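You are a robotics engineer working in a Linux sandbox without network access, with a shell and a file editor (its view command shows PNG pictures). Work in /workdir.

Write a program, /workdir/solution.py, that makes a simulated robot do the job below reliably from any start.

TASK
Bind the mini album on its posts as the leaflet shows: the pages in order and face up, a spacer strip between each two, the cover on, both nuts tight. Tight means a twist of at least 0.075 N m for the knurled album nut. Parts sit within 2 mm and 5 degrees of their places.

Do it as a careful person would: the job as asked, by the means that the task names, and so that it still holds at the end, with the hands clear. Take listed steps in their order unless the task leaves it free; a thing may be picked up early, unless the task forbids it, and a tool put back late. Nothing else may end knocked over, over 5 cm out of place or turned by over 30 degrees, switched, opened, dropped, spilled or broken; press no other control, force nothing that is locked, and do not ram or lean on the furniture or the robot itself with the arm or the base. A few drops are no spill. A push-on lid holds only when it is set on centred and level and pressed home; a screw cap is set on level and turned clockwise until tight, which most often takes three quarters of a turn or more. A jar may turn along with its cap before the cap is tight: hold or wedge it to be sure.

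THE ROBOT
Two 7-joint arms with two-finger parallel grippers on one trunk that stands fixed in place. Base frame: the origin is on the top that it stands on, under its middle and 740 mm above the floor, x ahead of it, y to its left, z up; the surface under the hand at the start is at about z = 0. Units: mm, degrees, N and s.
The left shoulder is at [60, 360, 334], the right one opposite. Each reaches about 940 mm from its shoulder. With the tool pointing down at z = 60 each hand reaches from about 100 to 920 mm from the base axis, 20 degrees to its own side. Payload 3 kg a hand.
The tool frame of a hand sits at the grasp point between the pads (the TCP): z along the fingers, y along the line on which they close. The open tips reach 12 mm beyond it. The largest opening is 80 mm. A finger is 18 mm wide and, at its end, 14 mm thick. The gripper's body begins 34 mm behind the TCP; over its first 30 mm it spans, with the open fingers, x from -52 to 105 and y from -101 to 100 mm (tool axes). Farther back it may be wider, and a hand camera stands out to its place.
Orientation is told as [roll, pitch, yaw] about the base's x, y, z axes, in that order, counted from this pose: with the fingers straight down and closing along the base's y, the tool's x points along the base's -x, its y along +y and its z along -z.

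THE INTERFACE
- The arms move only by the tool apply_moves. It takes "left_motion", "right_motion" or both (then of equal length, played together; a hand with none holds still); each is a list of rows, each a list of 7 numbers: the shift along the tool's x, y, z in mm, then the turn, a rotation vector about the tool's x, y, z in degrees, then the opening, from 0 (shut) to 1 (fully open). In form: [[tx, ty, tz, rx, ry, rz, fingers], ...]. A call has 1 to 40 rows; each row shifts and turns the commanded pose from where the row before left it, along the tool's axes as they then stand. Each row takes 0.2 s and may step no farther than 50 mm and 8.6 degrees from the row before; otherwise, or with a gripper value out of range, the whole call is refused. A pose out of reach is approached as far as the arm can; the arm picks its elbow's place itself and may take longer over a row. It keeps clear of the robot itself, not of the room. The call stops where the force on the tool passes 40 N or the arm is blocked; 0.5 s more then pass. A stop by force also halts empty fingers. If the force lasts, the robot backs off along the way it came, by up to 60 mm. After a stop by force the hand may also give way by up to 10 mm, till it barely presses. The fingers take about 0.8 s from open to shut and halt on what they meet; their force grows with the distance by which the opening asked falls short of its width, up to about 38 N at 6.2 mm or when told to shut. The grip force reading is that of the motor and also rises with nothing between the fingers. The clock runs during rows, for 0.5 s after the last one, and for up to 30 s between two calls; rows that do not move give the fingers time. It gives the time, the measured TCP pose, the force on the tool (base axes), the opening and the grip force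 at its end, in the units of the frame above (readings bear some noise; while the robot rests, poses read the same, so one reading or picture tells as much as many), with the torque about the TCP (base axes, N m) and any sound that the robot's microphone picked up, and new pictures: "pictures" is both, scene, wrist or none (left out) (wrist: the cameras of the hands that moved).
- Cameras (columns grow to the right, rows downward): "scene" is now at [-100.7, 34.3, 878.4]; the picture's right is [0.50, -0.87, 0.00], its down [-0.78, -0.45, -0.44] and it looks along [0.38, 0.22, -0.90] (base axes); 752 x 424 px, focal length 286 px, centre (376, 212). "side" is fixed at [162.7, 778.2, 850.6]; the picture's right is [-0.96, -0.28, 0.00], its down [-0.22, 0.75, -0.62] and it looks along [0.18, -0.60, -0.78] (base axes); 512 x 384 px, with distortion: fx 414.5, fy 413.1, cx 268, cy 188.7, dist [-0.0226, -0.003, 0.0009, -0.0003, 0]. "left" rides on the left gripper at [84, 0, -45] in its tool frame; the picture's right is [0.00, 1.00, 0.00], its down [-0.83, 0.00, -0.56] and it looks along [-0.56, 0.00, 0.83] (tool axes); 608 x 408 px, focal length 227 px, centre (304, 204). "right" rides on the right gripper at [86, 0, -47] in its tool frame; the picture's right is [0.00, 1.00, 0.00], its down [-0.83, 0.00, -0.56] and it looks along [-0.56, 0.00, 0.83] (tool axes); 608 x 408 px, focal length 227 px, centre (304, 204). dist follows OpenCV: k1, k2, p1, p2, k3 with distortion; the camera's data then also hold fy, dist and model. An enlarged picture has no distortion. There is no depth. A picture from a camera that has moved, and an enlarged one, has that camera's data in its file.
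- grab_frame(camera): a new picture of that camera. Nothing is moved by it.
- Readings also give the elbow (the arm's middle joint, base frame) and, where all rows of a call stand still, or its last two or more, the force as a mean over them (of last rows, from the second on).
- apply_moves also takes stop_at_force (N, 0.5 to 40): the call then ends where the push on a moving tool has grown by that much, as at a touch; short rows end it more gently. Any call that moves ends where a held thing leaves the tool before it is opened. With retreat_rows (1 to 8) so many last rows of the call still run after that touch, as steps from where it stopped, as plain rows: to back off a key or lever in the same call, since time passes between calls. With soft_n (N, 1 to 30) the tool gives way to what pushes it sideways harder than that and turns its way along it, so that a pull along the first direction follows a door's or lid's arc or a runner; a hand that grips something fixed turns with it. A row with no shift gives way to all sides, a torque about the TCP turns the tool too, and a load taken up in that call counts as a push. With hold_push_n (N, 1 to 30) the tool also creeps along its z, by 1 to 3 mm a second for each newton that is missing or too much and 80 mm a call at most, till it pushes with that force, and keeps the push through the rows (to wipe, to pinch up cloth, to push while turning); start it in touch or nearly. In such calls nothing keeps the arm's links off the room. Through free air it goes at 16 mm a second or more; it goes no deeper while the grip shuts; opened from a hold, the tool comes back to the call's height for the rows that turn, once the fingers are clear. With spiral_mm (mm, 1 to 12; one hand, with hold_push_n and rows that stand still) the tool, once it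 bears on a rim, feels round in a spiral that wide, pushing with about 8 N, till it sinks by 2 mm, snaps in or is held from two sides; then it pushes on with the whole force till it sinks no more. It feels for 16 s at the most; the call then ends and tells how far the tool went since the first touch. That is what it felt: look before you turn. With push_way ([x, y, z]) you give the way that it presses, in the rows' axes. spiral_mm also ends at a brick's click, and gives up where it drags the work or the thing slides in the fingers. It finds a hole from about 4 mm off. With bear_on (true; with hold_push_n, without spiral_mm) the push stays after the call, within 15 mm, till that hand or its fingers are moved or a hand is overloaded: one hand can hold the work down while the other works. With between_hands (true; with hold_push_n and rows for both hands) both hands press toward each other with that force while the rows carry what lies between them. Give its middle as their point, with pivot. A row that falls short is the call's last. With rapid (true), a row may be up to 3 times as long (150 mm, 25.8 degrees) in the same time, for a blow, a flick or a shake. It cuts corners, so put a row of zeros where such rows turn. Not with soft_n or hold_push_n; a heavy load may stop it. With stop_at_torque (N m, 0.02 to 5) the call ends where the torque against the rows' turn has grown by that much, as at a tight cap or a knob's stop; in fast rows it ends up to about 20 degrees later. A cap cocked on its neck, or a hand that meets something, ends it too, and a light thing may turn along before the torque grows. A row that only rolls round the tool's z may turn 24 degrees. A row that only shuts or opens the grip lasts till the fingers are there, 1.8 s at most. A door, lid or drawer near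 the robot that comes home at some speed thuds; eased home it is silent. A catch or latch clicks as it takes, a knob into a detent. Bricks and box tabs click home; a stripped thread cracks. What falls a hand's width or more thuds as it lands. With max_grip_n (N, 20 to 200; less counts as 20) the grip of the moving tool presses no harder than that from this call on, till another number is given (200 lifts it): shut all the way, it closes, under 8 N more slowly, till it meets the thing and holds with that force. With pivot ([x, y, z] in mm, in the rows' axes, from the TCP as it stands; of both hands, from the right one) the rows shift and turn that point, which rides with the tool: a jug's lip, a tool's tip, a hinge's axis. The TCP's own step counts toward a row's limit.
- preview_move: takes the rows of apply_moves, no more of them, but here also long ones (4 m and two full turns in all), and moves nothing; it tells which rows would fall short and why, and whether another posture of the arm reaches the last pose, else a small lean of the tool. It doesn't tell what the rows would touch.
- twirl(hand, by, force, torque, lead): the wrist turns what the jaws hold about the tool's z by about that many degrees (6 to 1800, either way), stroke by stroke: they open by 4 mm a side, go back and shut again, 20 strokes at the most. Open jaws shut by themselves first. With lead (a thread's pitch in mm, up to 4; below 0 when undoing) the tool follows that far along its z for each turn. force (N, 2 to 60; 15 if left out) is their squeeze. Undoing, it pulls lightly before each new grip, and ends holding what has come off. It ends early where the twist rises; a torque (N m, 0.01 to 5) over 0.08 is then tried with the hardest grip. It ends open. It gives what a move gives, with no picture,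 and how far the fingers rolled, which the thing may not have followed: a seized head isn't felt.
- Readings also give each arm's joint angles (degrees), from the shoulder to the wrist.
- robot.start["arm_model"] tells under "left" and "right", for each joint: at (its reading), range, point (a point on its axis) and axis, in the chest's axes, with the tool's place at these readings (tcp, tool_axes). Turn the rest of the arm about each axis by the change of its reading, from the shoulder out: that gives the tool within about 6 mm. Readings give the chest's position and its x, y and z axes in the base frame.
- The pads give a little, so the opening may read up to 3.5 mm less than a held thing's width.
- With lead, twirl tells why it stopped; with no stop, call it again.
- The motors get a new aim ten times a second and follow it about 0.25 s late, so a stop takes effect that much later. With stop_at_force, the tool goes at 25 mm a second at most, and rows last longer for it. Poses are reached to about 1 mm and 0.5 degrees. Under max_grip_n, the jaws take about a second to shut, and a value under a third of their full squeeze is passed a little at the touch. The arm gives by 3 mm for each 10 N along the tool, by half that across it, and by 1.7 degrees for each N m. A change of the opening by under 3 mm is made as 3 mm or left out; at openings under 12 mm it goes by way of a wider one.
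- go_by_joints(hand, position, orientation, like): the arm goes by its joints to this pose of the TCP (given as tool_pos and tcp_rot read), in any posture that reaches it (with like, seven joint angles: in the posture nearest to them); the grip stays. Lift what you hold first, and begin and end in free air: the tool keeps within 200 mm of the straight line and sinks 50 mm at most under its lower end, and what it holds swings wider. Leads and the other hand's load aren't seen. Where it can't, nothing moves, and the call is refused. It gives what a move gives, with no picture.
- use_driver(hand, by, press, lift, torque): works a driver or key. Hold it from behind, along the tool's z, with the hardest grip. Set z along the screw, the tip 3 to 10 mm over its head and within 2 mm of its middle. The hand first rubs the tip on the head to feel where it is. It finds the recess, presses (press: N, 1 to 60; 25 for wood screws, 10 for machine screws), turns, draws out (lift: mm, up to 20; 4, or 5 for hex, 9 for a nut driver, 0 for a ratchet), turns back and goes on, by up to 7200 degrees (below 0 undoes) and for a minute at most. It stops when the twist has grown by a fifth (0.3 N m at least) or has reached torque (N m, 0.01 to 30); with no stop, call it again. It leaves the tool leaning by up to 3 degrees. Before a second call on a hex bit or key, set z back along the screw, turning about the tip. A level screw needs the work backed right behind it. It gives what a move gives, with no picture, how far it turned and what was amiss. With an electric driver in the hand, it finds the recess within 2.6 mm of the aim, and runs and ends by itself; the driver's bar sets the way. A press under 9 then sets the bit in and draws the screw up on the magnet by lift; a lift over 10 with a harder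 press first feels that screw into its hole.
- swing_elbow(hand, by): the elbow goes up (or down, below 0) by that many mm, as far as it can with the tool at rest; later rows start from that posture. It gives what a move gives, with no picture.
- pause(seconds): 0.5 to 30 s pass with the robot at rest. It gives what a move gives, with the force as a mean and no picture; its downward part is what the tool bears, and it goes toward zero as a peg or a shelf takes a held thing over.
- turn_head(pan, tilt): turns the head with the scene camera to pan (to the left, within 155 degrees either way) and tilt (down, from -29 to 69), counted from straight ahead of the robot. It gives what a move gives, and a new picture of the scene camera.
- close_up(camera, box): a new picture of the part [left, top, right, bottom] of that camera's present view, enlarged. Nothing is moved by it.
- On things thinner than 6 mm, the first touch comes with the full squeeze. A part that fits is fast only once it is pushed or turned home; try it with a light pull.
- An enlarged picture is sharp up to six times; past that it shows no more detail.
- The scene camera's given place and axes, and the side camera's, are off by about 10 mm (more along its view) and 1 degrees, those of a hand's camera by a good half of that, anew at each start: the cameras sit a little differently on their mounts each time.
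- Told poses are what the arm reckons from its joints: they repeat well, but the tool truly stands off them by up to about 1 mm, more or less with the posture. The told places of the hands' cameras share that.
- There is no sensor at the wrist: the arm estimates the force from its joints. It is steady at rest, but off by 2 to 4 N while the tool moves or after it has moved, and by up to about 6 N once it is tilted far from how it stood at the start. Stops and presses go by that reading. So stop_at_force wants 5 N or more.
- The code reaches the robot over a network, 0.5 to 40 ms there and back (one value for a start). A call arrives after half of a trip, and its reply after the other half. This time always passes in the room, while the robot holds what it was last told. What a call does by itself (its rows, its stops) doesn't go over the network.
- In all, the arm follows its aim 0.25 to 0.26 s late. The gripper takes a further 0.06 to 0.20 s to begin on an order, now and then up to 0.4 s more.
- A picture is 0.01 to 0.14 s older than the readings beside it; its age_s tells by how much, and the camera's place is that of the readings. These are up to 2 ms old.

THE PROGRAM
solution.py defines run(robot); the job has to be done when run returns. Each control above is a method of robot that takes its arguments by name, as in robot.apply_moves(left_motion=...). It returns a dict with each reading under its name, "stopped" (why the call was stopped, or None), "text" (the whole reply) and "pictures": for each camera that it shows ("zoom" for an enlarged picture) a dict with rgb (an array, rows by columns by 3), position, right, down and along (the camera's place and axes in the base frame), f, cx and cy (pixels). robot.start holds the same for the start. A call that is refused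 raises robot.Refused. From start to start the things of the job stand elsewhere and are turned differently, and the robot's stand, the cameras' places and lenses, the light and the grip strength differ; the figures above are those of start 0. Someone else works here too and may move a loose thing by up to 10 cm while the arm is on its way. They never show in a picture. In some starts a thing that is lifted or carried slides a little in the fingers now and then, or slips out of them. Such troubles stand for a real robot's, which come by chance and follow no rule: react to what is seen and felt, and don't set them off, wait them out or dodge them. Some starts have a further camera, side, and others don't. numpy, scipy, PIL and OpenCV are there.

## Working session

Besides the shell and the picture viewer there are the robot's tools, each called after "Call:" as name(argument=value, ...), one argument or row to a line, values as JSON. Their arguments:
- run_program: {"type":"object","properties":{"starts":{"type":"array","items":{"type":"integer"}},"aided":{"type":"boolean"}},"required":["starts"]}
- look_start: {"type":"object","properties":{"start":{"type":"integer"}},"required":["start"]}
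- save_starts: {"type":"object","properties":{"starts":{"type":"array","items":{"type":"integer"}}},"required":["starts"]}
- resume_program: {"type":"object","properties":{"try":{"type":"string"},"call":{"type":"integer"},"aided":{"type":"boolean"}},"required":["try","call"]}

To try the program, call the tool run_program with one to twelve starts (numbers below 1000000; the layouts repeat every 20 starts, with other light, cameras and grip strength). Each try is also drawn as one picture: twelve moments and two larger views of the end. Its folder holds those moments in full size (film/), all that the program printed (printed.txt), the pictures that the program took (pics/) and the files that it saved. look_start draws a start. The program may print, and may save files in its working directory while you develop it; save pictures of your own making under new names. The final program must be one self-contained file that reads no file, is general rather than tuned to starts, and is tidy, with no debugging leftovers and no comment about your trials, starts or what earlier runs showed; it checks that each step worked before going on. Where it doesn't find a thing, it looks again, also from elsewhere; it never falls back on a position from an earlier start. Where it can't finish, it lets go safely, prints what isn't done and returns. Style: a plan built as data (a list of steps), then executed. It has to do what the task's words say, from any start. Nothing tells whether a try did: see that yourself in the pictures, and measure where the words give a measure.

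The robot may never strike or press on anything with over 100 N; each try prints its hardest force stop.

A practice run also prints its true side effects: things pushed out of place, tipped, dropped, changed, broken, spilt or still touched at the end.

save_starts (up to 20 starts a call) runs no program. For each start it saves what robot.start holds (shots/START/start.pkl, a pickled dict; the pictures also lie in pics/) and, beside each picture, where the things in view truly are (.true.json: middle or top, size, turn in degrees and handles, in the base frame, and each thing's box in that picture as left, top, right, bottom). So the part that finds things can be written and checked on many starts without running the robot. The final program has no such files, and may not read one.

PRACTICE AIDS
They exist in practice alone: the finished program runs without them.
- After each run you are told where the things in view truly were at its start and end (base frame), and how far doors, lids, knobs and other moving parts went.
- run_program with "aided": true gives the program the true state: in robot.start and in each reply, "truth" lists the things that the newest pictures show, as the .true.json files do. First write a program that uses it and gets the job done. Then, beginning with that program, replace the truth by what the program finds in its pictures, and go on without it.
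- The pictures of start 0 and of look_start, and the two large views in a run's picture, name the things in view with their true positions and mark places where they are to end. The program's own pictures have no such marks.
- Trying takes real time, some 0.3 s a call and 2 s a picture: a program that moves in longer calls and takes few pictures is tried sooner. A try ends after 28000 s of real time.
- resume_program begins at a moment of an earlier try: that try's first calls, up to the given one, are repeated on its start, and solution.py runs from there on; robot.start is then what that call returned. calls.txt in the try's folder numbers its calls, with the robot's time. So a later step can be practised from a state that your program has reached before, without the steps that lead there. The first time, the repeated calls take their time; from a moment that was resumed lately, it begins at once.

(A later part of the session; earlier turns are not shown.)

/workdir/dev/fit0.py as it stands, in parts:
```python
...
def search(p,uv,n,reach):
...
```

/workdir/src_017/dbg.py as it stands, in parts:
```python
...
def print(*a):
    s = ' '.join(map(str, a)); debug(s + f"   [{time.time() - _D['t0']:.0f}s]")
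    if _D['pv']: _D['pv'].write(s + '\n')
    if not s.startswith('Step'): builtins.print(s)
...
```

Call:
run_program(
  starts=[8,17,19,6,26,28,37,39],
  aided=true,
)

```text
start 8: the program ran to its end; ended at 751 s after 689 calls; force stops 0; side effects: none; picture: runs/017_start8/film.png
truly, at the start (base frame, mm): blue album page middle [340.0, 80.0, 18.0], turned -90.0 degrees; spacer strip middle [335.0, 565.0, 16.0], turned 0.0 degrees; pink album page middle [255.0, 460.0, 18.0], turned -90.0 degrees; spacer strip middle [335.0, -25.0, 16.0], turned 0.0 degrees; green album page middle [425.0, 460.0, 18.0], turned -90.0 degrees; spacer strip middle [335.0, 615.0, 16.0], turned 0.0 degrees; yellow album page middle [255.0, 80.0, 18.0], turned -90.0 degrees; spacer strip middle [335.0, -75.0, 16.0], turned 0.0 degrees; purple album page middle [340.0, 460.0, 16.0], turned -90.0 degrees; rose-print album cover middle [425.0, 80.0, 16.0], turned -90.0 degrees; knurled album nut middle [367.0, 316.0, 12.0], turned -117.0 degrees; knurled album nut middle [380.0, 230.0, 12.0], turned -90.0 degrees; mini album leaflet middle [612.0, 253.0, 133.0], turned -90.0 degrees; grey craft board middle [350.0, 270.0, 7.0], turned -90.0 degrees; album back with posts middle [280.0, 270.0, 30.0], turned -90.0 degrees; keepsake lid middle [590.0, -350.0, 19.0], turned -90.0 degrees
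truly, at the end (base frame, mm): blue album page middle [280.0, 271.0, 15.0], turned -90.0 degrees; spacer strip middle [298.0, 271.0, 23.0], turned 90.0 degrees; pink album page middle [280.0, 271.0, 22.0], turned -90.0 degrees; spacer strip middle [298.0, 271.0, 16.0], turned 90.0 degrees; green album page middle [280.0, 271.0, 29.0], turned -90.0 degrees; spacer strip middle [298.0, 271.0, 37.0], turned 90.0 degrees; yellow album page middle [280.0, 271.0, 36.0], turned -90.0 degrees; spacer strip middle [298.0, 271.0, 30.0], turned 90.0 degrees; purple album page middle [280.0, 271.0, 41.0], turned -90.0 degrees; rose-print album cover middle [280.0, 271.0, 44.0], turned -90.0 degrees; knurled album nut middle [298.0, 311.0, 57.0], turned -103.0 degrees; knurled album nut middle [298.0, 231.0, 57.0], turned -90.0 degrees; keepsake box middle [345.0, -350.0, 24.0], turned -90.0 degrees; napkin middle [549.0, 885.0, 25.0], its own corners [[580.0, 977.0, 2.0], [527.0, 919.0, 10.0], [568.0, 768.0, 0.0], [619.0, 794.0, 48.0]], 18% lying open
The leaflet's order: blue, pink, green, yellow, purple
The album is bound.

start 17: the program ran to its end; ended at 780 s after 714 calls; force stops 0; side effects: none; picture: runs/017_start17/film.png
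truly, at the start (base frame, mm): blue album page middle [290.0, 30.0, 18.0], turned -90.0 degrees; spacer strip middle [285.0, 515.0, 16.0], turned 0.0 degrees; pink album page middle [205.0, 410.0, 18.0], turned -90.0 degrees; spacer strip middle [285.0, -75.0, 16.0], turned 0.0 degrees; green album page middle [375.0, 410.0, 18.0], turned -90.0 degrees; spacer strip middle [285.0, 565.0, 16.0], turned 0.0 degrees; yellow album page middle [205.0, 30.0, 18.0], turned -90.0 degrees; spacer strip middle [285.0, -125.0, 16.0], turned 0.0 degrees; purple album page middle [290.0, 410.0, 16.0], turned -90.0 degrees; rose-print album cover middle [375.0, 30.0, 16.0], turned -90.0 degrees; knurled album nut middle [330.0, 260.0, 12.0], turned -90.0 degrees; knurled album nut middle [312.0, 198.0, 12.0], turned -24.0 degrees; mini album leaflet middle [570.0, 230.0, 133.0], turned -89.0 degrees; grey craft board middle [300.0, 220.0, 7.0], turned -90.0 degrees; album back with posts middle [230.0, 220.0, 30.0], turned -90.0 degrees; keepsake lid middle [540.0, -400.0, 19.0], turned -90.0 degrees
truly, at the end (base frame, mm): blue album page middle [230.0, 221.0, 15.0], turned -90.0 degrees; spacer strip middle [248.0, 221.0, 23.0], turned 90.0 degrees; pink album page middle [230.0, 221.0, 22.0], turned -90.0 degrees; spacer strip middle [249.0, 221.0, 37.0], turned 90.0 degrees; green album page middle [229.0, 221.0, 29.0], turned -90.0 degrees; spacer strip middle [248.0, 221.0, 30.0], turned 90.0 degrees; yellow album page middle [230.0, 221.0, 36.0], turned -90.0 degrees; spacer strip middle [248.0, 221.0, 16.0], turned 90.0 degrees; purple album page middle [230.0, 221.0, 41.0], turned -90.0 degrees; rose-print album cover middle [230.0, 221.0, 44.0], turned -90.0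 degrees; knurled album nut middle [248.0, 261.0, 57.0], turned -90.0 degrees; knurled album nut middle [248.0, 181.0, 57.0], turned -18.0 degrees; keepsake box middle [295.0, -400.0, 24.0], turned -90.0 degrees; napkin middle [499.0, 835.0, 25.0], its own corners [[530.0, 927.0, 2.0], [477.0, 869.0, 10.0], [518.0, 718.0, 0.0], [569.0, 744.0, 48.0]], 18% lying open; keepsake lid middle [540.0, -400.0, 19.0], turned -90.0 degrees
The leaflet's order: blue, pink, green, yellow, purple
The album is bound.

start 19: the program ran to its end; ended at 1182 s after 1171 calls; force stops 0; side effects: none; picture: runs/017_start19/film.png
truly, at the start (base frame, mm): blue album page middle [290.0, -120.0, 18.0], turned -90.0 degrees; spacer strip middle [285.0, 365.0, 16.0], turned 0.0 degrees; pink album page middle [205.0, 260.0, 18.0], turned -90.0 degrees; spacer strip middle [285.0, -225.0, 16.0], turned 0.0 degrees; green album page middle [375.0, 260.0, 18.0], turned -90.0 degrees; spacer strip middle [285.0, 415.0, 16.0], turned 0.0 degrees; yellow album page middle [205.0, -120.0, 18.0], turned -90.0 degrees; spacer strip middle [285.0, -275.0, 16.0], turned 0.0 degrees; purple album page middle [290.0, 260.0, 16.0], turned -90.0 degrees; rose-print album cover middle [375.0, -120.0, 16.0], turned -90.0 degrees; knurled album nut middle [330.0, 110.0, 12.0], turned -90.0 degrees; knurled album nut middle [330.0, 30.0, 12.0], turned -90.0 degrees; mini album leaflet middle [563.0, 53.0, 133.0], turned -90.0 degrees; keepsake lid middle [540.0, -550.0, 19.0], turned -90.0 degrees; keepsake box middle [295.0, -550.0, 24.0], turned -90.0 degrees; grey craft board middle [300.0, 70.0, 7.0], turned -90.0 degrees
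truly, at the end (base frame, mm): blue album page middle [229.0, 70.0, 15.0], turned -90.0 degrees; spacer strip middle [248.0, 70.0, 37.0], turned 90.0 degrees; pink album page middle [229.0, 70.0, 22.0], turned -90.0 degrees; spacer strip middle [248.0, 70.0, 23.0], turned 90.0 degrees; green album page middle [229.0, 70.0, 29.0], turned -90.0 degrees; spacer strip middle [248.0, 70.0, 30.0], turned 90.0 degrees; yellow album page middle [230.0, 70.0, 36.0], turned -90.0 degrees; spacer strip middle [248.0, 70.0, 16.0], turned 90.0 degrees; purple album page middle [230.0, 70.0, 41.0], turned -90.0 degrees; rose-print album cover middle [229.0, 70.0, 45.0], turned -90.0 degrees; knurled album nut middle [248.0, 30.0, 57.0], turned -135.0 degrees; knurled album nut middle [248.0, 110.0, 57.0], turned -136.0 degrees; keepsake box middle [295.0, -550.0, 24.0], turned -90.0 degrees; napkin middle [499.0, 685.0, 25.0], its own corners [[529.0, 777.0, 2.0], [477.0, 719.0, 10.0], [518.0, 568.0, 0.0], [569.0, 594.0, 48.0]], 18% lying open; keepsake lid middle [540.0, -550.0, 19.0], turned -90.0 degrees
The leaflet's order: blue, pink, green, yellow, purple
  Trying again: the fingers did not get hold of the spacer
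  Trying again: the fingers did not get hold of the spacer
  Trying again: the spacer keeps moving
  Trying again: the spacer keeps moving
  Trying again: the spacer keeps moving
  Trying again: the spacer keeps moving
  Trying again: the spacer keeps moving
The album is bound.

start 6: the program ran to its end; ended at 834 s after 735 calls; force stops 0; side effects: none; picture: runs/017_start6/film.png
truly, at the start (base frame, mm): blue album page middle [290.0, 80.0, 18.0], turned -90.0 degrees; spacer strip middle [285.0, 565.0, 16.0], turned 0.0 degrees; pink album page middle [205.0, 460.0, 18.0], turned -90.0 degrees; spacer strip middle [285.0, -25.0, 16.0], turned 0.0 degrees; green album page middle [375.0, 460.0, 18.0], turned -90.0 degrees; spacer strip middle [285.0, 615.0, 16.0], turned 0.0 degrees; yellow album page middle [205.0, 80.0, 18.0], turned -90.0 degrees; spacer strip middle [285.0, -75.0, 16.0], turned 0.0 degrees; purple album page middle [290.0, 460.0, 16.0], turned -90.0 degrees; rose-print album cover middle [375.0, 80.0, 16.0], turned -90.0 degrees; knurled album nut middle [330.0, 310.0, 12.0], turned -90.0 degrees; knurled album nut middle [330.0, 230.0, 12.0], turned -90.0 degrees; mini album leaflet middle [564.0, 252.0, 133.0], turned -92.0 degrees; grey craft board middle [300.0, 270.0, 7.0], turned -90.0 degrees; keepsake lid middle [540.0, -350.0, 19.0], turned -90.0 degrees; album back with posts middle [230.0, 270.0, 30.0], turned -90.0 degrees
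truly, at the end (base frame, mm): blue album page middle [230.0, 270.0, 15.0], turned -90.0 degrees; spacer strip middle [249.0, 270.0, 16.0], turned 90.0 degrees; pink album page middle [230.0, 270.0, 22.0], turned -90.0 degrees; spacer strip middle [249.0, 270.0, 30.0], turned 90.0 degrees; green album page middle [230.0, 270.0, 29.0], turned -90.0 degrees; spacer strip middle [249.0, 270.0, 37.0], turned 90.0 degrees; yellow album page middle [230.0, 270.0, 36.0], turned -90.0 degrees; spacer strip middle [249.0, 270.0, 23.0], turned 90.0 degrees; purple album page middle [231.0, 270.0, 41.0], turned -90.0 degrees; rose-print album cover middle [231.0, 270.0, 44.0], turned -90.0 degrees; knurled album nut middle [249.0, 231.0, 57.0], turned -90.0 degrees; knurled album nut middle [249.0, 311.0, 57.0], turned -36.0 degrees; keepsake box middle [295.0, -350.0, 24.0], turned -90.0 degrees; napkin middle [499.0, 885.0, 25.0], its own corners [[530.0, 977.0, 2.0], [477.0, 919.0, 10.0], [518.0, 768.0, 0.0], [569.0, 794.0, 48.0]], 18% lying open
The leaflet's order: blue, pink, green, yellow, purple
  Trying again: the blue slipped out of the fingers
  Trying again: the green slipped out of the fingers
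  Trying again: the fingers did not get hold of the green
The album is bound.

start 26: the program ran to its end; ended at 869 s after 757 calls; force stops 0; side effects: none; picture: runs/017_start26/film.png
truly, at the start (base frame, mm): blue album page middle [290.0, 80.0, 18.0], turned -90.0 degrees; spacer strip middle [285.0, 565.0, 16.0], turned 0.0 degrees; pink album page middle [205.0, 460.0, 18.0], turned -90.0 degrees; spacer strip middle [285.0, -25.0, 16.0], turned 0.0 degrees; green album page middle [375.0, 460.0, 18.0], turned -90.0 degrees; spacer strip middle [285.0, 615.0, 16.0], turned 0.0 degrees; yellow album page middle [205.0, 80.0, 18.0], turned -90.0 degrees; spacer strip middle [285.0, -75.0, 16.0], turned 0.0 degrees; purple album page middle [290.0, 460.0, 16.0], turned -90.0 degrees; rose-print album cover middle [375.0, 80.0, 16.0], turned -90.0 degrees; knurled album nut middle [330.0, 310.0, 12.0], turned -90.0 degrees; knurled album nut middle [330.0, 230.0, 12.0], turned -90.0 degrees; mini album leaflet middle [564.0, 252.0, 133.0], turned -92.0 degrees; grey craft board middle [300.0, 270.0, 7.0], turned -90.0 degrees; album back with posts middle [230.0, 270.0, 30.0], turned -90.0 degrees; keepsake lid middle [540.0, -350.0, 19.0], turned -90.0 degrees
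truly, at the end (base frame, mm): blue album page middle [229.0, 271.0, 15.0], turned -90.0 degrees; spacer strip middle [248.0, 271.0, 16.0], turned 90.0 degrees; pink album page middle [229.0, 271.0, 22.0], turned -90.0 degrees; spacer strip middle [248.0, 271.0, 23.0], turned 90.0 degrees; green album page middle [229.0, 271.0, 29.0], turned -90.0 degrees; spacer strip middle [248.0, 271.0, 37.0], turned 90.0 degrees; yellow album page middle [229.0, 271.0, 36.0], turned -90.0 degrees; spacer strip middle [248.0, 271.0, 30.0], turned 90.0 degrees; purple album page middle [230.0, 271.0, 41.0], turned -90.0 degrees; rose-print album cover middle [230.0, 271.0, 44.0], turned -90.0 degrees; knurled album nut middle [248.0, 311.0, 57.0], turned -21.0 degrees; knurled album nut middle [248.0, 231.0, 57.0], turned -73.0 degrees; keepsake box middle [295.0, -350.0, 24.0], turned -90.0 degrees; napkin middle [499.0, 885.0, 25.0], its own corners [[530.0, 977.0, 2.0], [477.0, 919.0, 10.0], [518.0, 768.0, 0.0], [569.0, 794.0, 48.0]], 18% lying open
The leaflet's order: blue, pink, green, yellow, purple
  Trying again: the nut has shifted in the fingers
  Trying again: the nut has shifted in the fingers
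The album is bound.

start 28: the program ran to its end; ended at 855 s after 761 calls; force stops 0; side effects: none; picture: runs/017_start28/film.png
truly, at the start (base frame, mm): blue album page middle [340.0, 80.0, 18.0], turned -90.0 degrees; spacer strip middle [335.0, 565.0, 16.0], turned 0.0 degrees; pink album page middle [255.0, 460.0, 18.0], turned -90.0 degrees; spacer strip middle [335.0, -25.0, 16.0], turned 0.0 degrees; green album page middle [425.0, 460.0, 18.0], turned -90.0 degrees; spacer strip middle [335.0, 615.0, 16.0], turned 0.0 degrees; yellow album page middle [255.0, 80.0, 18.0], turned -90.0 degrees; spacer strip middle [335.0, -75.0, 16.0], turned 0.0 degrees; purple album page middle [340.0, 460.0, 16.0], turned -90.0 degrees; rose-print album cover middle [425.0, 80.0, 16.0], turned -90.0 degrees; knurled album nut middle [367.0, 316.0, 12.0], turned -117.0 degrees; knurled album nut middle [380.0, 230.0, 12.0], turned -90.0 degrees; mini album leaflet middle [612.0, 253.0, 133.0], turned -90.0 degrees; grey craft board middle [350.0, 270.0, 7.0], turned -90.0 degrees; album back with posts middle [280.0, 270.0, 30.0], turned -90.0 degrees; keepsake lid middle [590.0, -350.0, 19.0], turned -90.0 degrees
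truly, at the end (base frame, mm): blue album page middle [279.0, 271.0, 15.0], turned -90.0 degrees; spacer strip middle [297.0, 271.0, 16.0], turned 90.0 degrees; pink album page middle [279.0, 271.0, 22.0], turned -90.0 degrees; spacer strip middle [297.0, 271.0, 23.0], turned 90.0 degrees; green album page middle [279.0, 271.0, 29.0], turned -90.0 degrees; spacer strip middle [298.0, 271.0, 37.0], turned 90.0 degrees; yellow album page middle [279.0, 271.0, 36.0], turned -90.0 degrees; spacer strip middle [298.0, 271.0, 30.0], turned 90.0 degrees; purple album page middle [279.0, 271.0, 41.0], turned -90.0 degrees; rose-print album cover middle [279.0, 271.0, 44.0], turned -90.0 degrees; knurled album nut middle [298.0, 231.0, 57.0], turned -106.0 degrees; knurled album nut middle [298.0, 311.0, 57.0], turned -135.0 degrees; keepsake box middle [345.0, -350.0, 24.0], turned -90.0 degrees; napkin middle [549.0, 885.0, 25.0], its own corners [[580.0, 977.0, 2.0], [527.0, 919.0, 10.0], [568.0, 768.0, 0.0], [619.0, 794.0, 48.0]], 18% lying open
The leaflet's order: blue, pink, green, yellow, purple
  Trying again: the blue slipped out of the fingers
  Trying again: the blue slipped out of the fingers
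  Trying again: the nut slipped out of the fingers
  Trying again: the nut slipped out of the fingers
The album is bound.

start 37: the program ran to its end; ended at 782 s after 710 calls; force stops 0; side effects: none; picture: runs/017_start37/film.png
truly, at the start (base frame, mm): blue album page middle [290.0, 30.0, 18.0], turned -90.0 degrees; spacer strip middle [285.0, 515.0, 16.0], turned 0.0 degrees; pink album page middle [205.0, 410.0, 18.0], turned -90.0 degrees; spacer strip middle [285.0, -75.0, 16.0], turned 0.0 degrees; green album page middle [375.0, 410.0, 18.0], turned -90.0 degrees; spacer strip middle [285.0, 565.0, 16.0], turned 0.0 degrees; yellow album page middle [205.0, 30.0, 18.0], turned -90.0 degrees; spacer strip middle [285.0, -125.0, 16.0], turned 0.0 degrees; purple album page middle [290.0, 410.0, 16.0], turned -90.0 degrees; rose-print album cover middle [375.0, 30.0, 16.0], turned -90.0 degrees; knurled album nut middle [330.0, 260.0, 12.0], turned -90.0 degrees; knurled album nut middle [312.0, 198.0, 12.0], turned -24.0 degrees; mini album leaflet middle [570.0, 230.0, 133.0], turned -89.0 degrees; grey craft board middle [300.0, 220.0, 7.0], turned -90.0 degrees; keepsake lid middle [540.0, -400.0, 19.0], turned -90.0 degrees; album back with posts middle [230.0, 220.0, 30.0], turned -90.0 degrees
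truly, at the end (base frame, mm): blue album page middle [229.0, 220.0, 15.0], turned -89.0 degrees; spacer strip middle [248.0, 220.0, 23.0], turned 90.0 degrees; pink album page middle [230.0, 220.0, 22.0], turned -90.0 degrees; spacer strip middle [248.0, 220.0, 16.0], turned 91.0 degrees; green album page middle [229.0, 220.0, 29.0], turned -90.0 degrees; spacer strip middle [248.0, 220.0, 30.0], turned 90.0 degrees; yellow album page middle [229.0, 220.0, 36.0], turned -90.0 degrees; spacer strip middle [248.0, 220.0, 37.0], turned 90.0 degrees; purple album page middle [229.0, 220.0, 41.0], turned -90.0 degrees; rose-print album cover middle [230.0, 220.0, 44.0], turned -90.0 degrees; knurled album nut middle [248.0, 260.0, 57.0], turned -106.0 degrees; knurled album nut middle [248.0, 180.0, 57.0], turned -25.0 degrees; keepsake box middle [295.0, -400.0, 24.0], turned -90.0 degrees; napkin middle [499.0, 835.0, 25.0], its own corners [[530.0, 927.0, 2.0], [477.0, 869.0, 10.0], [518.0, 718.0, 0.0], [569.0, 744.0, 48.0]], 18% lying open; keepsake lid middle [540.0, -400.0, 19.0], turned -90.0 degrees
The leaflet's order: blue, pink, green, yellow, purple
  Trying again: the pink slipped out of the fingers
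The album is bound.

start 39: the program ran to its end; ended at 675 s after 709 calls; force stops 0; side effects: none; picture: runs/017_start39/film.png
truly, at the start (base frame, mm): blue album page middle [290.0, -120.0, 18.0], turned -90.0 degrees; spacer strip middle [285.0, 365.0, 16.0], turned 0.0 degrees; pink album page middle [205.0, 260.0, 18.0], turned -90.0 degrees; spacer strip middle [285.0, -225.0, 16.0], turned 0.0 degrees; green album page middle [375.0, 260.0, 18.0], turned -90.0 degrees; spacer strip middle [285.0, 415.0, 16.0], turned 0.0 degrees; yellow album page middle [205.0, -120.0, 18.0], turned -90.0 degrees; spacer strip middle [285.0, -275.0, 16.0], turned 0.0 degrees; purple album page middle [290.0, 260.0, 16.0], turned -90.0 degrees; rose-print album cover middle [375.0, -120.0, 16.0], turned -90.0 degrees; knurled album nut middle [330.0, 110.0, 12.0], turned -90.0 degrees; knurled album nut middle [330.0, 30.0, 12.0], turned -90.0 degrees; mini album leaflet middle [563.0, 53.0, 133.0], turned -90.0 degrees; grey craft board middle [300.0, 70.0, 7.0], turned -90.0 degrees; keepsake box middle [295.0, -550.0, 24.0], turned -90.0 degrees; album back with posts middle [230.0, 70.0, 30.0], turned -90.0 degrees
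truly, at the end (base frame, mm): blue album page middle [230.0, 70.0, 15.0], turned -91.0 degrees; spacer strip middle [248.0, 70.0, 23.0], turned 90.0 degrees; pink album page middle [230.0, 71.0, 22.0], turned -90.0 degrees; spacer strip middle [248.0, 70.0, 37.0], turned 90.0 degrees; green album page middle [230.0, 70.0, 29.0], turned -90.0 degrees; spacer strip middle [248.0, 70.0, 30.0], turned 90.0 degrees; yellow album page middle [230.0, 70.0, 36.0], turned -90.0 degrees; spacer strip middle [249.0, 70.0, 16.0], turned 89.0 degrees; purple album page middle [230.0, 70.0, 41.0], turned -91.0 degrees; rose-print album cover middle [230.0, 70.0, 44.0], turned -90.0 degrees; knurled album nut middle [249.0, 30.0, 57.0], turned -89.0 degrees; knurled album nut middle [249.0, 110.0, 57.0], turned 179.0 degrees; keepsake box middle [295.0, -550.0, 24.0], turned -90.0 degrees; napkin middle [499.0, 685.0, 25.0], its own corners [[529.0, 777.0, 2.0], [477.0, 719.0, 10.0], [518.0, 568.0, 0.0], [569.0, 594.0, 48.0]], 18% lying open; keepsake lid middle [540.0, -550.0, 19.0], turned -90.0 degrees
The leaflet's order: blue, pink, green, yellow, purple
  Trying again: the fingers did not get hold of the spacer
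The album is bound.
```

```bash
cd /workdir; cp -r src src_017; for s in 8 17 19 6 26 28 37 39; do echo "== $s: previews $(grep -c . runs/017_start$s/pv.txt), fails $(grep -c 'fall short' runs/017_start$s/pv.txt) refused $(grep -c refused runs/017_start$s/log.txt) byjoints $(grep -c 'by joints' runs/017_start$s/log.txt) $(tail -1 runs/017_start$s/log.txt)"; done; grep -h refused runs/017_start*/log.txt | cut -c1-260 | head -5; dev/lg 017_start19 "Step 10" 50 | cut -c1-150
```

```text
== 8: previews 214, fails 48 refused 0 byjoints 27 The album is bound.   [1247s]
== 17: previews 233, fails 68 refused 0 byjoints 28 The album is bound.   [1226s]
== 19: previews 573, fails 337 refused 0 byjoints 76 The album is bound.   [1544s]
== 6: previews 239, fails 47 refused 0 byjoints 29 The album is bound.   [1353s]
== 26: previews 225, fails 34 refused 0 byjoints 28 The album is bound.   [1507s]
== 28: previews 226, fails 37 refused 0 byjoints 26 The album is bound.   [1328s]
== 37: previews 229, fails 56 refused 0 byjoints 28 The album is bound.   [1137s]
== 39: previews 289, fails 137 refused 0 byjoints 17 The album is bound.   [1065s]
Step 10: put on spacer 2   [381s]
  choice ('right', True, (0, 0, 90)) [18.3, 21.1, 40.7, 139.1, -30.8, 27.7, -5.2]
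  look spacer [284.7 -225.4 20.1] h-90.0 t0.9  TRUE [285.0, -225.0, 16.0] y0.0 t0 z[14.0, 18.0]
  choice ('right', True, (0, 0, 90)) [-26.5, -26.1, 80.9, 173.8, 65.1, 27.4, -10.0]
  close spacer [284.9 -225.4 19.5] h-89.9 t0.6 s 0.99  TRUE [285.0, -225.0, 16.0] y0.0 t0 z[14.0, 18.0]
  grip overlap 5.4 width 15.8 hand [284.8 -225.6 26.0] h-0.0 t0.1
  held spacer s 0.96 change [ 0.2  -0.55 -0.01  0.2   0.13  0.15] at [248.6 69.7 67.2] h0.4 t0.5  TRUE [249.0, 70.0, 64.0] y90.0 t0 z[62.0, 67.0]
  held spacer s 0.84 change [-0.08 -0.31 -0.37 -0.28 -0.04  0.  ] at [248.1 69.7 53.2] h0.4 t0.1  TRUE [248.0, 70.0, 50.0] y90.0 t0 z[47.0, 52.0]
  engaged [[-0.2, -39.9, 37.4], [-0.5, 40.1, 37.4]] F [0.1, 0.6, 0.7]
    stopped right [247.5 69.9 37.4] h90.3 t0.2 w 15.8: force row 10
  lowered gap 4.7 F [0.5, -0.3, 1.4]
    by joints right [410.2 109.9 279.5] h44.9 t0.1 [53.2, 9.4, 0.1, 114.6, 0.1, 55.9, 8.4] None
  posts [247.9 69.3 11.8] h-0.0 t0.0 s 0.68  TRUE [229.0, 70.0, 30.0] y-90.0 t0 z[6.0, 53.0]
  top spacer s 0.91 off [-0.6   0.08  1.41] tilt 0.3  TRUE [248.0, 71.0, 23.0] y90.0 t0 z[21.0, 25.0]
Step 11: put on page 3   [437s]
  choice ('right', True, (0, 0, 90)) [56.7, 15.5, 5.6, 140.5, -3.6, 24.4, -24.8]
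  look green [374.7 259.3 18.4] h0.0 t0.1  TRUE [375.0, 260.0, 18.0] y-90.0 t0 z[14.0, 21.0]
  choice ('right', True, (0, 0, 90)) [59.5, 42.8, 4.3, 93.6, -3.8, 43.6, -24.3]
  close green [374.5 259.4 17.9] h0.0 t0.4 s 0.97  TRUE [375.0, 260.0, 18.0] y-90.0 t0 z[14.0, 21.0]
  grip overlap 4.6 width 52.6 hand [374.4 259.5 25.5] h90.3 t0.2
  held green s 0.92 change [ 0.15 -0.69  0.37 -0.07  0.08 -0.18] at [229.2 69.0 67.1] h-0.4 t0.1  TRUE [229.0, 70.0, 67.0] y-90.0 t0 z[63.0, 70.0]
  held green s 0.87 change [ 0.12  0.29 -0.08  0.03 -0.1  -0.07] at [229.8 69.1 52.7] h-0.3 t0.1  TRUE [230.0, 70.0, 52.0] y-90.0 t0 z[49.0, 56.0]
  engaged [[0.2, -40.3, 38.0], [0.6, 39.7, 37.9]] F [0.2, -0.1, 0.7]
  lowered gap 0.9 F [-1.4, -2.6, 4.8]
  posts [248.4 69.4 11.8] h0.1 t0.0 s 0.82  TRUE [230.0, 70.0, 30.0] y-90.0 t0 z[6.0, 53.0]
  top green s 0.95 off [0.64 0.33 0.56] tilt 0.4  TRUE [230.0, 70.0, 29.0] y-90.0 t0 z[25.0, 33.0]
Step 12: put on spacer 3   [474s]
    by joints right [329.6 -620.3 299.6] h-45.2 t0.2 [-43.8, -28.6, -0.3, 152.3, 0.1, 56.2, 1.1] None
  choice ('left', False, (15, 0, 90)) [-43.9, -28.6, 0.0, 152.3, -0.1, 56.4, 0.9]
  look spacer [283.1 414.7 19.5] h-90.1 t2.7  TRUE [285.0, 415.0, 16.0] y0.0 t0 z[14.0, 18.0]
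  choice ('left', False, (15, 0, 90)) [43.6, -21.1, -68.5, 173.6, -46.4, 38.4, 21.5]
  close spacer [283.3 414.7 19.4] h-90.1 t2.6 s 0.81  TRUE [285.0, 415.0, 16.0] y0.0 t0 z[14.0, 18.0]
  grip overlap -53.9 width 30.6 hand [284.4 412.8 84.8] h-0.2 t14.5
  Trying again: the fingers did not get hold of the spacer   [512s]
    by joints left [330.1 620.3 299.8] h44.7 t0.2 [-43.9, -28.6, -0.1, 152.3, 0.0, 56.1, 0.8] None
    by joints right [409.9 110.9 280.4] h45.0 t0.1 [55.3, 9.5, -2.1, 114.2, 0.5, 56.3, 8.1] None
    by joints right [329.7 -619.8 299.7] h-45.1 t0.2 [-43.9, -28.6, -0.1, 152.3, 0.2, 56.2, 1.1] None
  choice ('left', False, (-10, 9, -90)) [-43.9, -28.6, -0.1, 152.3, 0.0, 56.1, 0.8]
  look spacer [282.9 415.1 17.8] h-90.0 t0.1  TRUE [285.0, 415.0, 16.0] y0.0 t0 z[14.0, 18.0]
    by joints left [410.1 -110.1 279.9] h-44.8 t0.3 [54.6, 9.5, -1.4, 114.3, 0.6, 56.3, 8.1] None
    by joints left [329.6 620.2 299.9] h45.0 t0.2 [-43.9, -28.7, 0.0, 152.3, 0.0, 56.2, 1.0] None
  choice ('left', False, (0, 43, 90)) [-43.9, -28.7, 0.0, 152.3, 0.0, 56.2, 1.0]
  look spacer [283.0 414.9 17.9] h-90.1 t0.4  TRUE [285.0, 415.0, 16.0] y0.0 t0 z[14.0, 18.0]
  choice ('left', False, (-10, 9, -90)) [-71.4, -17.3, 79.4, 173.4, 60.6, 19.6, -51.5]
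    by joints left [410.3 -109.9 279.9] h-44.8 t0.2 [55.2, 9.3, -2.0, 114.6, 0.3, 55.9, 8.3] None
    by joints left [330.0 620.4 299.5] h44.8 t0.2 [-43.7, -28.6, -0.3, 152.3, -0.1, 56.1, 0.8] None
  look spacer [282.8 415.1 17.8] h-90.0 t0.6  TRUE [285.0, 415.0, 16.0] y0.0 t0 z[14.0, 18.0]
  choice ('left', False, (0, 43, 90)) [-74.9, -67.8, 94.9, 170.7, 81.5, 72.2, 118.6]
    by joints left [410.0 -110.1 279.7] h-44.8 t0.2 [55.1, 9.6, -1.8, 114.2, 0.4, 56.5, 8.3] None
    by joints left [329.8 620.5 299.7] h45.0 t0.1 [-43.8, -28.5, -0.1, 152.2, 0.0, 56.3, 1.1] None
```

```bash
cd /workdir; dev/lg 017_start19 "Step 12" 400 | grep -v "by joints" | grep "choice\|grip ov\|Trying\|Step\|stopped" | cut -c1-130 | awk 'NR>8' | uniq | tail -32; echo; dev/lg 017_start39 . 900 | grep -B7 -A8 "Trying again" | grep -v "by joints"| cut -c1-130;  echo; dev/lg 017_start26 . 900 | grep -B4 "Trying again" | cut -c1-150
```

```text
  choice ('right', True, (0, -15, 90)) [60.7, 15.4, 2.0, 140.5, -1.3, 24.2, -26.7]
  choice ('right', True, (0, -15, 90)) [1.1, -20.6, 76.3, 173.8, 64.6, 22.6, -75.2]
  grip overlap 4.4 width 52.6 hand [204.7 -135.4 25.6] h90.0 t0.1
    stopped right [229.2 54.8 55.6] h89.7 t0.1 w 52.6: force row 3
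Step 14: put on spacer 4   [1067s]
  choice ('right', True, (0, 0, 90)) [56.9, 15.5, 5.5, 140.4, -3.0, 24.4, -25.5]
  choice ('right', True, (0, 0, 90)) [41.4, 66.6, 49.0, 70.6, -50.0, 60.9, 93.3]
  grip overlap 5.1 width 15.8 hand [284.1 364.5 25.9] h-0.2 t0.3
    stopped right [246.8 70.9 56.0] h90.0 t0.2 w 15.8: force row 4
    stopped right [247.4 70.3 51.9] h89.9 t0.3 w 15.8: force row 3
Step 15: put on page 5   [1144s]
  choice ('right', True, (0, 0, 90)) [23.8, 19.5, 35.8, 139.6, -25.3, 26.7, -9.3]
  choice ('right', True, (0, 0, 90)) [42.3, 43.1, 30.7, 99.3, -28.2, 46.8, -3.7]
  grip overlap 5.2 width 52.6 hand [289.5 260.1 24.7] h90.0 t0.4
    stopped right [229.4 70.8 51.2] h90.0 t0.1 w 52.6: force row 4
Step 16: put on the cover   [1191s]
  choice ('right', True, (0, 0, 90)) [25.0, 19.3, 34.6, 139.6, -24.8, 26.4, -9.4]
  choice ('right', True, (0, 0, 90)) [-0.7, 6.8, 35.7, 156.7, -11.4, 17.6, -44.1]
  grip overlap 5.2 width 52.6 hand [374.7 -121.0 26.0] h89.9 t0.3
    stopped right [229.1 70.0 54.6] h90.3 t0.1 w 52.6: force row 3
Step 17: screw the first nut tight   [1230s]
  choice ('right', True, 90) [26.1, 19.1, 33.6, 139.4, -24.3, 26.8, -10.1]
  choice ('right', True, 135) [28.1, 27.6, 30.1, 127.6, -26.8, 30.8, -11.2]
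  grip overlap 8.4 width 17.7 hand [329.1 109.6 22.8] h135.0 t0.4
    stopped right [248.3 30.4 68.5] h90.0 t0.3 w 17.7: force row 2
Step 18: screw the second nut tight   [1405s]
  choice ('right', True, 135) [66.2, 8.9, -1.9, 150.2, -0.7, 21.0, -24.9]
  choice ('right', True, 135) [50.5, 16.6, 4.1, 142.2, -3.0, 21.2, -78.0]
  grip overlap 8.4 width 17.7 hand [330.0 29.7 22.8] h135.1 t0.4
    stopped right [248.2 110.1 68.5] h90.2 t0.1 w 17.7: force row 2
Step 19: make sure the first nut is still tight   [1540s]
Step 20: clear the hands   [1540s]

  top blue s 0.97 off [ 0.25 -0.47 -0.41] tilt 0.2  TRUE [230.0, 70.0, 15.0] y-90.0 t0 z[11.0, 18.0]
Step 8: put on spacer 1   [202s]
  choice ('right', True, (0, 43, 90)) [56.8, 15.6, 5.7, 140.4, -3.8, 24.1, -24.1]
  look spacer [284.8 -274.3 19.2] h-90.0 t1.2  TRUE [285.0, -275.0, 16.0] y0.0 t0 z[14.0, 18.0]
  choice ('right', True, (0, 43, 90)) [63.7, -10.6, -58.1, 173.9, -43.2, 16.3, 48.3]
  close spacer [284.8 -274.3 19.0] h-90.0 t0.8 s 0.96  TRUE [285.0, -275.0, 16.0] y0.0 t0 z[14.0, 18.0]
  grip overlap -40.6 width 31.1 hand [328.1 -274.0 71.2] h-0.2 t1.7
  Trying again: the fingers did not get hold of the spacer   [227s]
  choice ('left', False, (0, 0, 90)) [-44.0, -28.6, 0.1, 152.3, 0.1, 56.2, 1.0]
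  look spacer [286.0 -274.1 19.6] h-90.1 t0.9  TRUE [285.0, -275.0, 16.0] y0.0 t0 z[14.0, 18.0]
  choice ('left', False, (0, 0, 90)) [34.3, 50.2, 42.2, 96.5, -41.5, 49.2, 93.8]
  close spacer [286.3 -274.4 19.1] h-90.1 t0.9 s 0.96  TRUE [285.0, -275.0, 16.0] y0.0 t0 z[14.0, 18.0]
  grip overlap 6.4 width 15.8 hand [286.7 -274.1 24.8] h-0.5 t0.3
  held spacer s 0.99 change [ 1.79 -0.18 -0.64  0.4   0.27  0.09] at [291.6 -116.9 43.4] h0.6 t0.4  TRUE [290.0, -118.0, 41.0] y91
    stopped left [288.2 -116.8 24.4] h89.9 t0.2 w 15.8: force row 6

  choice ('right', True, 90) [54.2, 38.1, 12.0, 103.9, -11.6, 39.0, -17.2]
  close nut [328.9 230.6 18.0] h-0.0 t0.4 s 0.77  TRUE [330.0, 230.0, 12.0] y-90.0 t0 z[6.0, 18.0]
  grip overlap 8.5 width 18.2 hand [328.9 231.2 21.3] h90.0 t0.5
  held nut s 0.88 change [-0.8  -0.8   0.39 -0.35 -0.42 -0.  ] at [246.7 228.8 75.4] h-0.2 t0.5  TRUE [248.0, 229.0, 69.0] y-90.0 t0 z[63.0, 75.0]
  Trying again: the nut has shifted in the fingers   [1003s]
--
  choice ('right', True, 90) [54.2, 37.7, 12.0, 103.7, -11.0, 39.8, -17.9]
  close nut [329.4 232.6 16.5] h0.0 t0.6 s 0.55  TRUE [330.0, 231.0, 12.0] y-90.0 t0 z[6.0, 18.0]
  grip overlap 7.8 width 18.2 hand [329.4 232.9 20.7] h90.0 t0.4
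  held nut s 0.84 change [-0.86 -1.9   1.96 -0.49  0.26 -0.18] at [247.4 228.7 76.9] h-0.3 t0.9  TRUE [249.0, 229.0, 70.0] y-90.0 t1 z[64.0, 77.0]
  Trying again: the nut has shifted in the fingers   [1035s]
```

```bash
cd /workdir; for s in 6 28 37; do echo == $s; dev/lg 017_start$s . 900 | grep -v "by joints" | grep -B4 -A5 "slipped\|get hold" | grep -v "choice" | sed 's/stopped in row.*left the tool.*/LEFT TOOL/' | cut -c1-140; done
```

```text
== 6
  grip overlap 4.5 width 53.0 hand [289.8 66.6 26.0] h90.1 t0.1
    stopped right [289.8 66.9 51.0] h90.0 t0.1 w 42.9: LEFT TOOL
  LOST blue at [289.8 81.2 43.5] h-0.0 t0.2 t 157.8
  fell to [289.6 81.0 18.2] h0.1 t0.2  TRUE [290.0, 80.0, 18.0] y-90.0 t0 z[14.0, 21.0]
  Trying again: the blue slipped out of the fingers   [183s]
  look blue [289.3 80.9 17.9] h0.1 t0.1  TRUE [290.0, 80.0, 18.0] y-90.0 t0 z[14.0, 21.0]
  close blue [289.2 81.0 17.8] h0.0 t0.1 s 1.00  TRUE [290.0, 80.0, 18.0] y-90.0 t0 z[14.0, 21.0]
  grip overlap 5.9 width 53.0 hand [289.8 66.8 24.4] h89.8 t0.3
--
  grip overlap 6.2 width 53.0 hand [376.2 460.7 23.3] h90.2 t0.4
    stopped left [294.5 105.0 72.0] h90.1 t0.4 w 2.3: LEFT TOOL
  LOST green at [294.5 104.4 66.1] h0.1 t0.5 t 395.7
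  fell to [303.3 132.7 17.5] h0.0 t6.9  TRUE [302.0, 133.0, 17.0] y-90.0 t6 z[6.0, 27.0]
  Trying again: the green slipped out of the fingers   [491s]
  look green [301.7 133.8 17.0] h-0.1 t6.6  TRUE [302.0, 133.0, 17.0] y-90.0 t6 z[6.0, 27.0]
  close green [301.7 133.8 17.0] h-0.0 t6.5 s 1.00  TRUE [302.0, 133.0, 17.0] y-90.0 t6 z[6.0, 27.0]
    stopped right [302.3 119.9 31.0] h90.0 t6.4 w 68.0: force row 5
  grip overlap -0.4 width 68.0 hand [302.3 119.9 31.0] h90.0 t6.4
  Trying again: the fingers did not get hold of the green   [509s]
  look green [301.7 133.8 17.2] h-0.1 t6.6  TRUE [302.0, 133.0, 17.0] y-90.0 t6 z[6.0, 27.0]
  close green [301.6 133.9 17.0] h-0.0 t6.5 s 1.00  TRUE [302.0, 133.0, 17.0] y-90.0 t6 z[6.0, 27.0]
  grip overlap 2.9 width 53.0 hand [301.9 107.1 28.2] h90.0 t6.7
== 28
  grip overlap 5.3 width 53.0 hand [340.5 79.1 24.1] h90.0 t0.1
    stopped right [329.2 112.1 72.3] h89.9 t0.2 w 16.2: LEFT TOOL
  LOST blue at [329.2 112.7 65.1] h-0.1 t0.3 t 169.5
  fell to [340.5 80.1 17.8] h-0.3 t0.6  TRUE [341.0, 81.0, 18.0] y-90.0 t0 z[14.0, 21.0]
  Trying again: the blue slipped out of the fingers   [183s]
  look blue [340.4 80.2 17.1] h-0.2 t0.2  TRUE [341.0, 81.0, 18.0] y-90.0 t0 z[14.0, 21.0]
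  close blue [340.6 80.2 17.1] h-0.2 t0.1 s 1.00  TRUE [341.0, 81.0, 18.0] y-90.0 t0 z[14.0, 21.0]
  grip overlap 5.2 width 53.0 hand [340.4 80.3 23.9] h89.9 t0.3
  LOST blue at [340.4 80.5 42.3] h-0.1 t0.2 t 187.1
  fell to [341.4 80.3 17.2] h-0.2 t0.1  TRUE [341.0, 81.0, 18.0] y-90.0 t0 z[14.0, 21.0]
  Trying again: the blue slipped out of the fingers   [201s]
  look blue [341.2 80.2 17.3] h-0.2 t0.1  TRUE [341.0, 81.0, 18.0] y-90.0 t0 z[14.0, 21.0]
  close blue [341.3 80.3 16.9] h-0.2 t0.0 s 0.99  TRUE [341.0, 81.0, 18.0] y-90.0 t0 z[14.0, 21.0]
  grip overlap 4.7 width 53.0 hand [341.8 80.1 24.4] h89.8 t0.4
--
  grip overlap 7.9 width 18.2 hand [366.5 316.2 22.2] h90.0 t0.5
    stopped right [366.8 316.2 47.6] h90.0 t0.5 w 0.0: LEFT TOOL
  LOST nut at [366.8 315.6 43.5] h0.0 t0.2 t 715.6
  fell to [367.1 315.7 13.3] h-0.0 t0.5  TRUE [367.0, 316.0, 12.0] y-114.0 t0 z[6.0, 18.0]
  Trying again: the nut slipped out of the fingers   [986s]
  look nut [366.9 315.3 18.3] h-0.0 t0.5  TRUE [367.0, 316.0, 12.0] y-114.0 t0 z[6.0, 18.0]
  close nut [366.7 315.4 18.3] h-0.0 t0.4 s 0.78  TRUE [367.0, 316.0, 12.0] y-114.0 t0 z[6.0, 18.0]
  grip overlap 8.7 width 18.1 hand [366.5 315.1 21.4] h90.2 t0.4
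    stopped right [367.1 315.5 46.6] h90.2 t0.4 w 0.0: LEFT TOOL
  LOST nut at [367.1 315.8 43.5] h-0.0 t0.4 t 734.6
  fell to [367.4 315.6 13.7] h-0.0 t0.5  TRUE [367.0, 316.0, 12.0] y-111.0 t0 z[6.0, 18.0]
  Trying again: the nut slipped out of the fingers   [1006s]
  look nut [366.9 315.8 18.0] h-0.0 t0.2  TRUE [367.0, 316.0, 12.0] y-111.0 t0 z[6.0, 18.0]
  close nut [366.7 315.6 18.3] h-0.0 t0.2 s 0.77  TRUE [367.0, 316.0, 12.0] y-111.0 t0 z[6.0, 18.0]
  grip overlap 7.7 width 17.9 hand [366.6 314.8 22.5] h90.0 t0.7
== 37
  grip overlap 4.4 width 53.0 hand [288.3 28.7 24.3] h89.9 t0.2
    stopped right [258.4 124.0 73.0] h90.2 t0.3 w 0.0: LEFT TOOL
  LOST pink at [258.4 124.6 65.4] h0.2 t0.2 t 275.2
  fell to [264.1 95.7 16.4] h0.5 t3.0  TRUE [265.0, 96.0, 17.0] y-90.0 t2 z[10.0, 23.0]
  Trying again: the pink slipped out of the fingers   [335s]
  look pink [264.4 95.6 16.1] h0.5 t2.5  TRUE [265.0, 96.0, 17.0] y-90.0 t2 z[10.0, 23.0]
  close pink [264.4 95.8 15.9] h0.5 t2.4 s 0.98  TRUE [265.0, 96.0, 17.0] y-90.0 t2 z[10.0, 23.0]
  grip overlap 3.7 width 53.0 hand [263.9 110.4 23.6] h90.8 t0.1
```

```bash
cd /workdir; for d in runs/017_start*; do grep -B3 "grip overlap" $d/log.txt | grep -v "view\|drawn" >/dev/null; python3 - $d <<'E'
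import sys,re
L=[l for l in open(sys.argv[1]+'/log.txt') if not l.startswith('    ')]
out=[]
for i,l in enumerate(L):
    if 'grip overlap' in l:
        c=next(x for x in L[i::-1] if 'choice' in x); k=next(x for x in L[i::-1] if x.startswith('  close'))
        J=eval(c[c.index('['):])
        if 'left' in c or J[3]>168: out.append(f"{k.split()[1]}{tuple(round(float(v)) for v in re.search(r'\[(\S+) (\S+)',k).groups())}{c[11:12]}{c[c.index(',',18)+1:c.index('[')-2].replace(' ','')} J3={J[2]:.0f} J4={J[3]:.0f} ov{l.split()[2]}")
print(sys.argv[1][-7:],' | '.join(out))
E
done; grep -h "choice left" runs/013_start{0,4,7,9,18}/log.txt | cut -c1-40 | sort | uniq -c
```

```text
start17 spacer(285, -125)r(0,0,90) J3=-10 J4=168 ov5.4 | pink(204, 409)l(30,50,90) J3=93 J4=174 ov3.7 | spacer(284, 514)l(0,0,90) J3=94 J4=171 ov6.1 | green(374, 409)l(0,0,90) J3=33 J4=170 ov5.9 | spacer(284, 564)l(0,0,90) J3=-9 J4=173 ov7.1 | purple(289, 409)l(15,0,90) J3=84 J4=174 ov5.2
start19 blue(290, -121)r(0,0,90) J3=3 J4=168 ov4.2 | spacer(285, -275)r(0,43,90) J3=-60 J4=174 ov-42.8 | spacer(283, -275)l(0,0,90) J3=42 J4=96 ov7.2 | spacer(285, -225)r(0,0,90) J3=81 J4=174 ov5.4 | spacer(283, 415)l(15,0,90) J3=-68 J4=174 ov-53.9 | spacer(283, 415)l(-10,0,-90) J3=93 J4=172 ov7.3 | yellow(205, -121)r(0,-15,90) J3=76 J4=174 ov4.4
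start26 spacer(286, 566)l(0,0,90) J3=-8 J4=173 ov6.9 | pink(205, 461)l(30,0,90) J3=91 J4=174 ov4.0 | green(375, 461)l(0,0,90) J3=23 J4=167 ov5.7 | spacer(285, 617)l(0,0,90) J3=-13 J4=168 ov6.6 | purple(290, 461)l(0,0,90) J3=93 J4=174 ov5.9
start28 spacer(334, 565)l(0,0,90) J3=-4 J4=166 ov6.8 | pink(254, 460)l(15,15,90) J3=88 J4=174 ov5.1 | green(424, 460)l(0,0,90) J3=20 J4=159 ov5.9 | spacer(333, 615)l(0,0,90) J3=-6 J4=161 ov7.2 | purple(339, 460)l(0,0,90) J3=50 J4=174 ov4.8
start37 pink(206, 412)l(30,50,90) J3=92 J4=174 ov4.6 | spacer(285, 516)l(0,0,90) J3=93 J4=171 ov6.9 | green(376, 411)l(0,0,90) J3=32 J4=170 ov5.7 | spacer(286, 566)l(0,0,90) J3=-7 J4=172 ov6.4 | spacer(284, -125)r(0,0,90) J3=-16 J4=168 ov4.8 | purple(291, 412)l(15,0,90) J3=89 J4=174 ov5.6
start39 spacer(285, -274)r(0,43,90) J3=-58 J4=174 ov-40.6 | spacer(286, -274)l(0,0,90) J3=42 J4=96 ov6.4 | spacer(286, 416)l(15,0,90) J3=-62 J4=174 ov6.9 | yellow(204, -119)r(0,15,90) J3=29 J4=174 ov4.8 | spacer(284, -224)r(0,0,90) J3=82 J4=174 ov5.7
_start6 spacer(286, 565)l(0,0,90) J3=-8 J4=173 ov7.2 | pink(206, 460)l(30,0,90) J3=91 J4=174 ov4.4 | green(376, 460)l(0,0,90) J3=24 J4=168 ov6.2 | spacer(286, 615)l(0,0,90) J3=-12 J4=167 ov7.3 | purple(291, 460)l(0,0,90) J3=92 J4=174 ov5.7
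_start8 pink(256, 460)l(15,15,90) J3=82 J4=174 ov5.3 | spacer(336, 564)l(0,0,90) J3=-4 J4=166 ov7.3 | green(426, 459)l(0,0,90) J3=20 J4=159 ov5.8 | spacer(336, 615)l(0,0,90) J3=-7 J4=161 ov6.9 | purple(341, 460)l(0,0,90) J3=25 J4=172 ov6.0
      1   choice left grip (0, 0, -90) direct Fa
     23   choice left grip (0, 0, 90) direct Fal
      1   choice left grip (15, 0, 90) direct Fa
      1   choice left grip (15, 15, 90) direct F
     10   choice left grip (30, 50, 90) direct F
```

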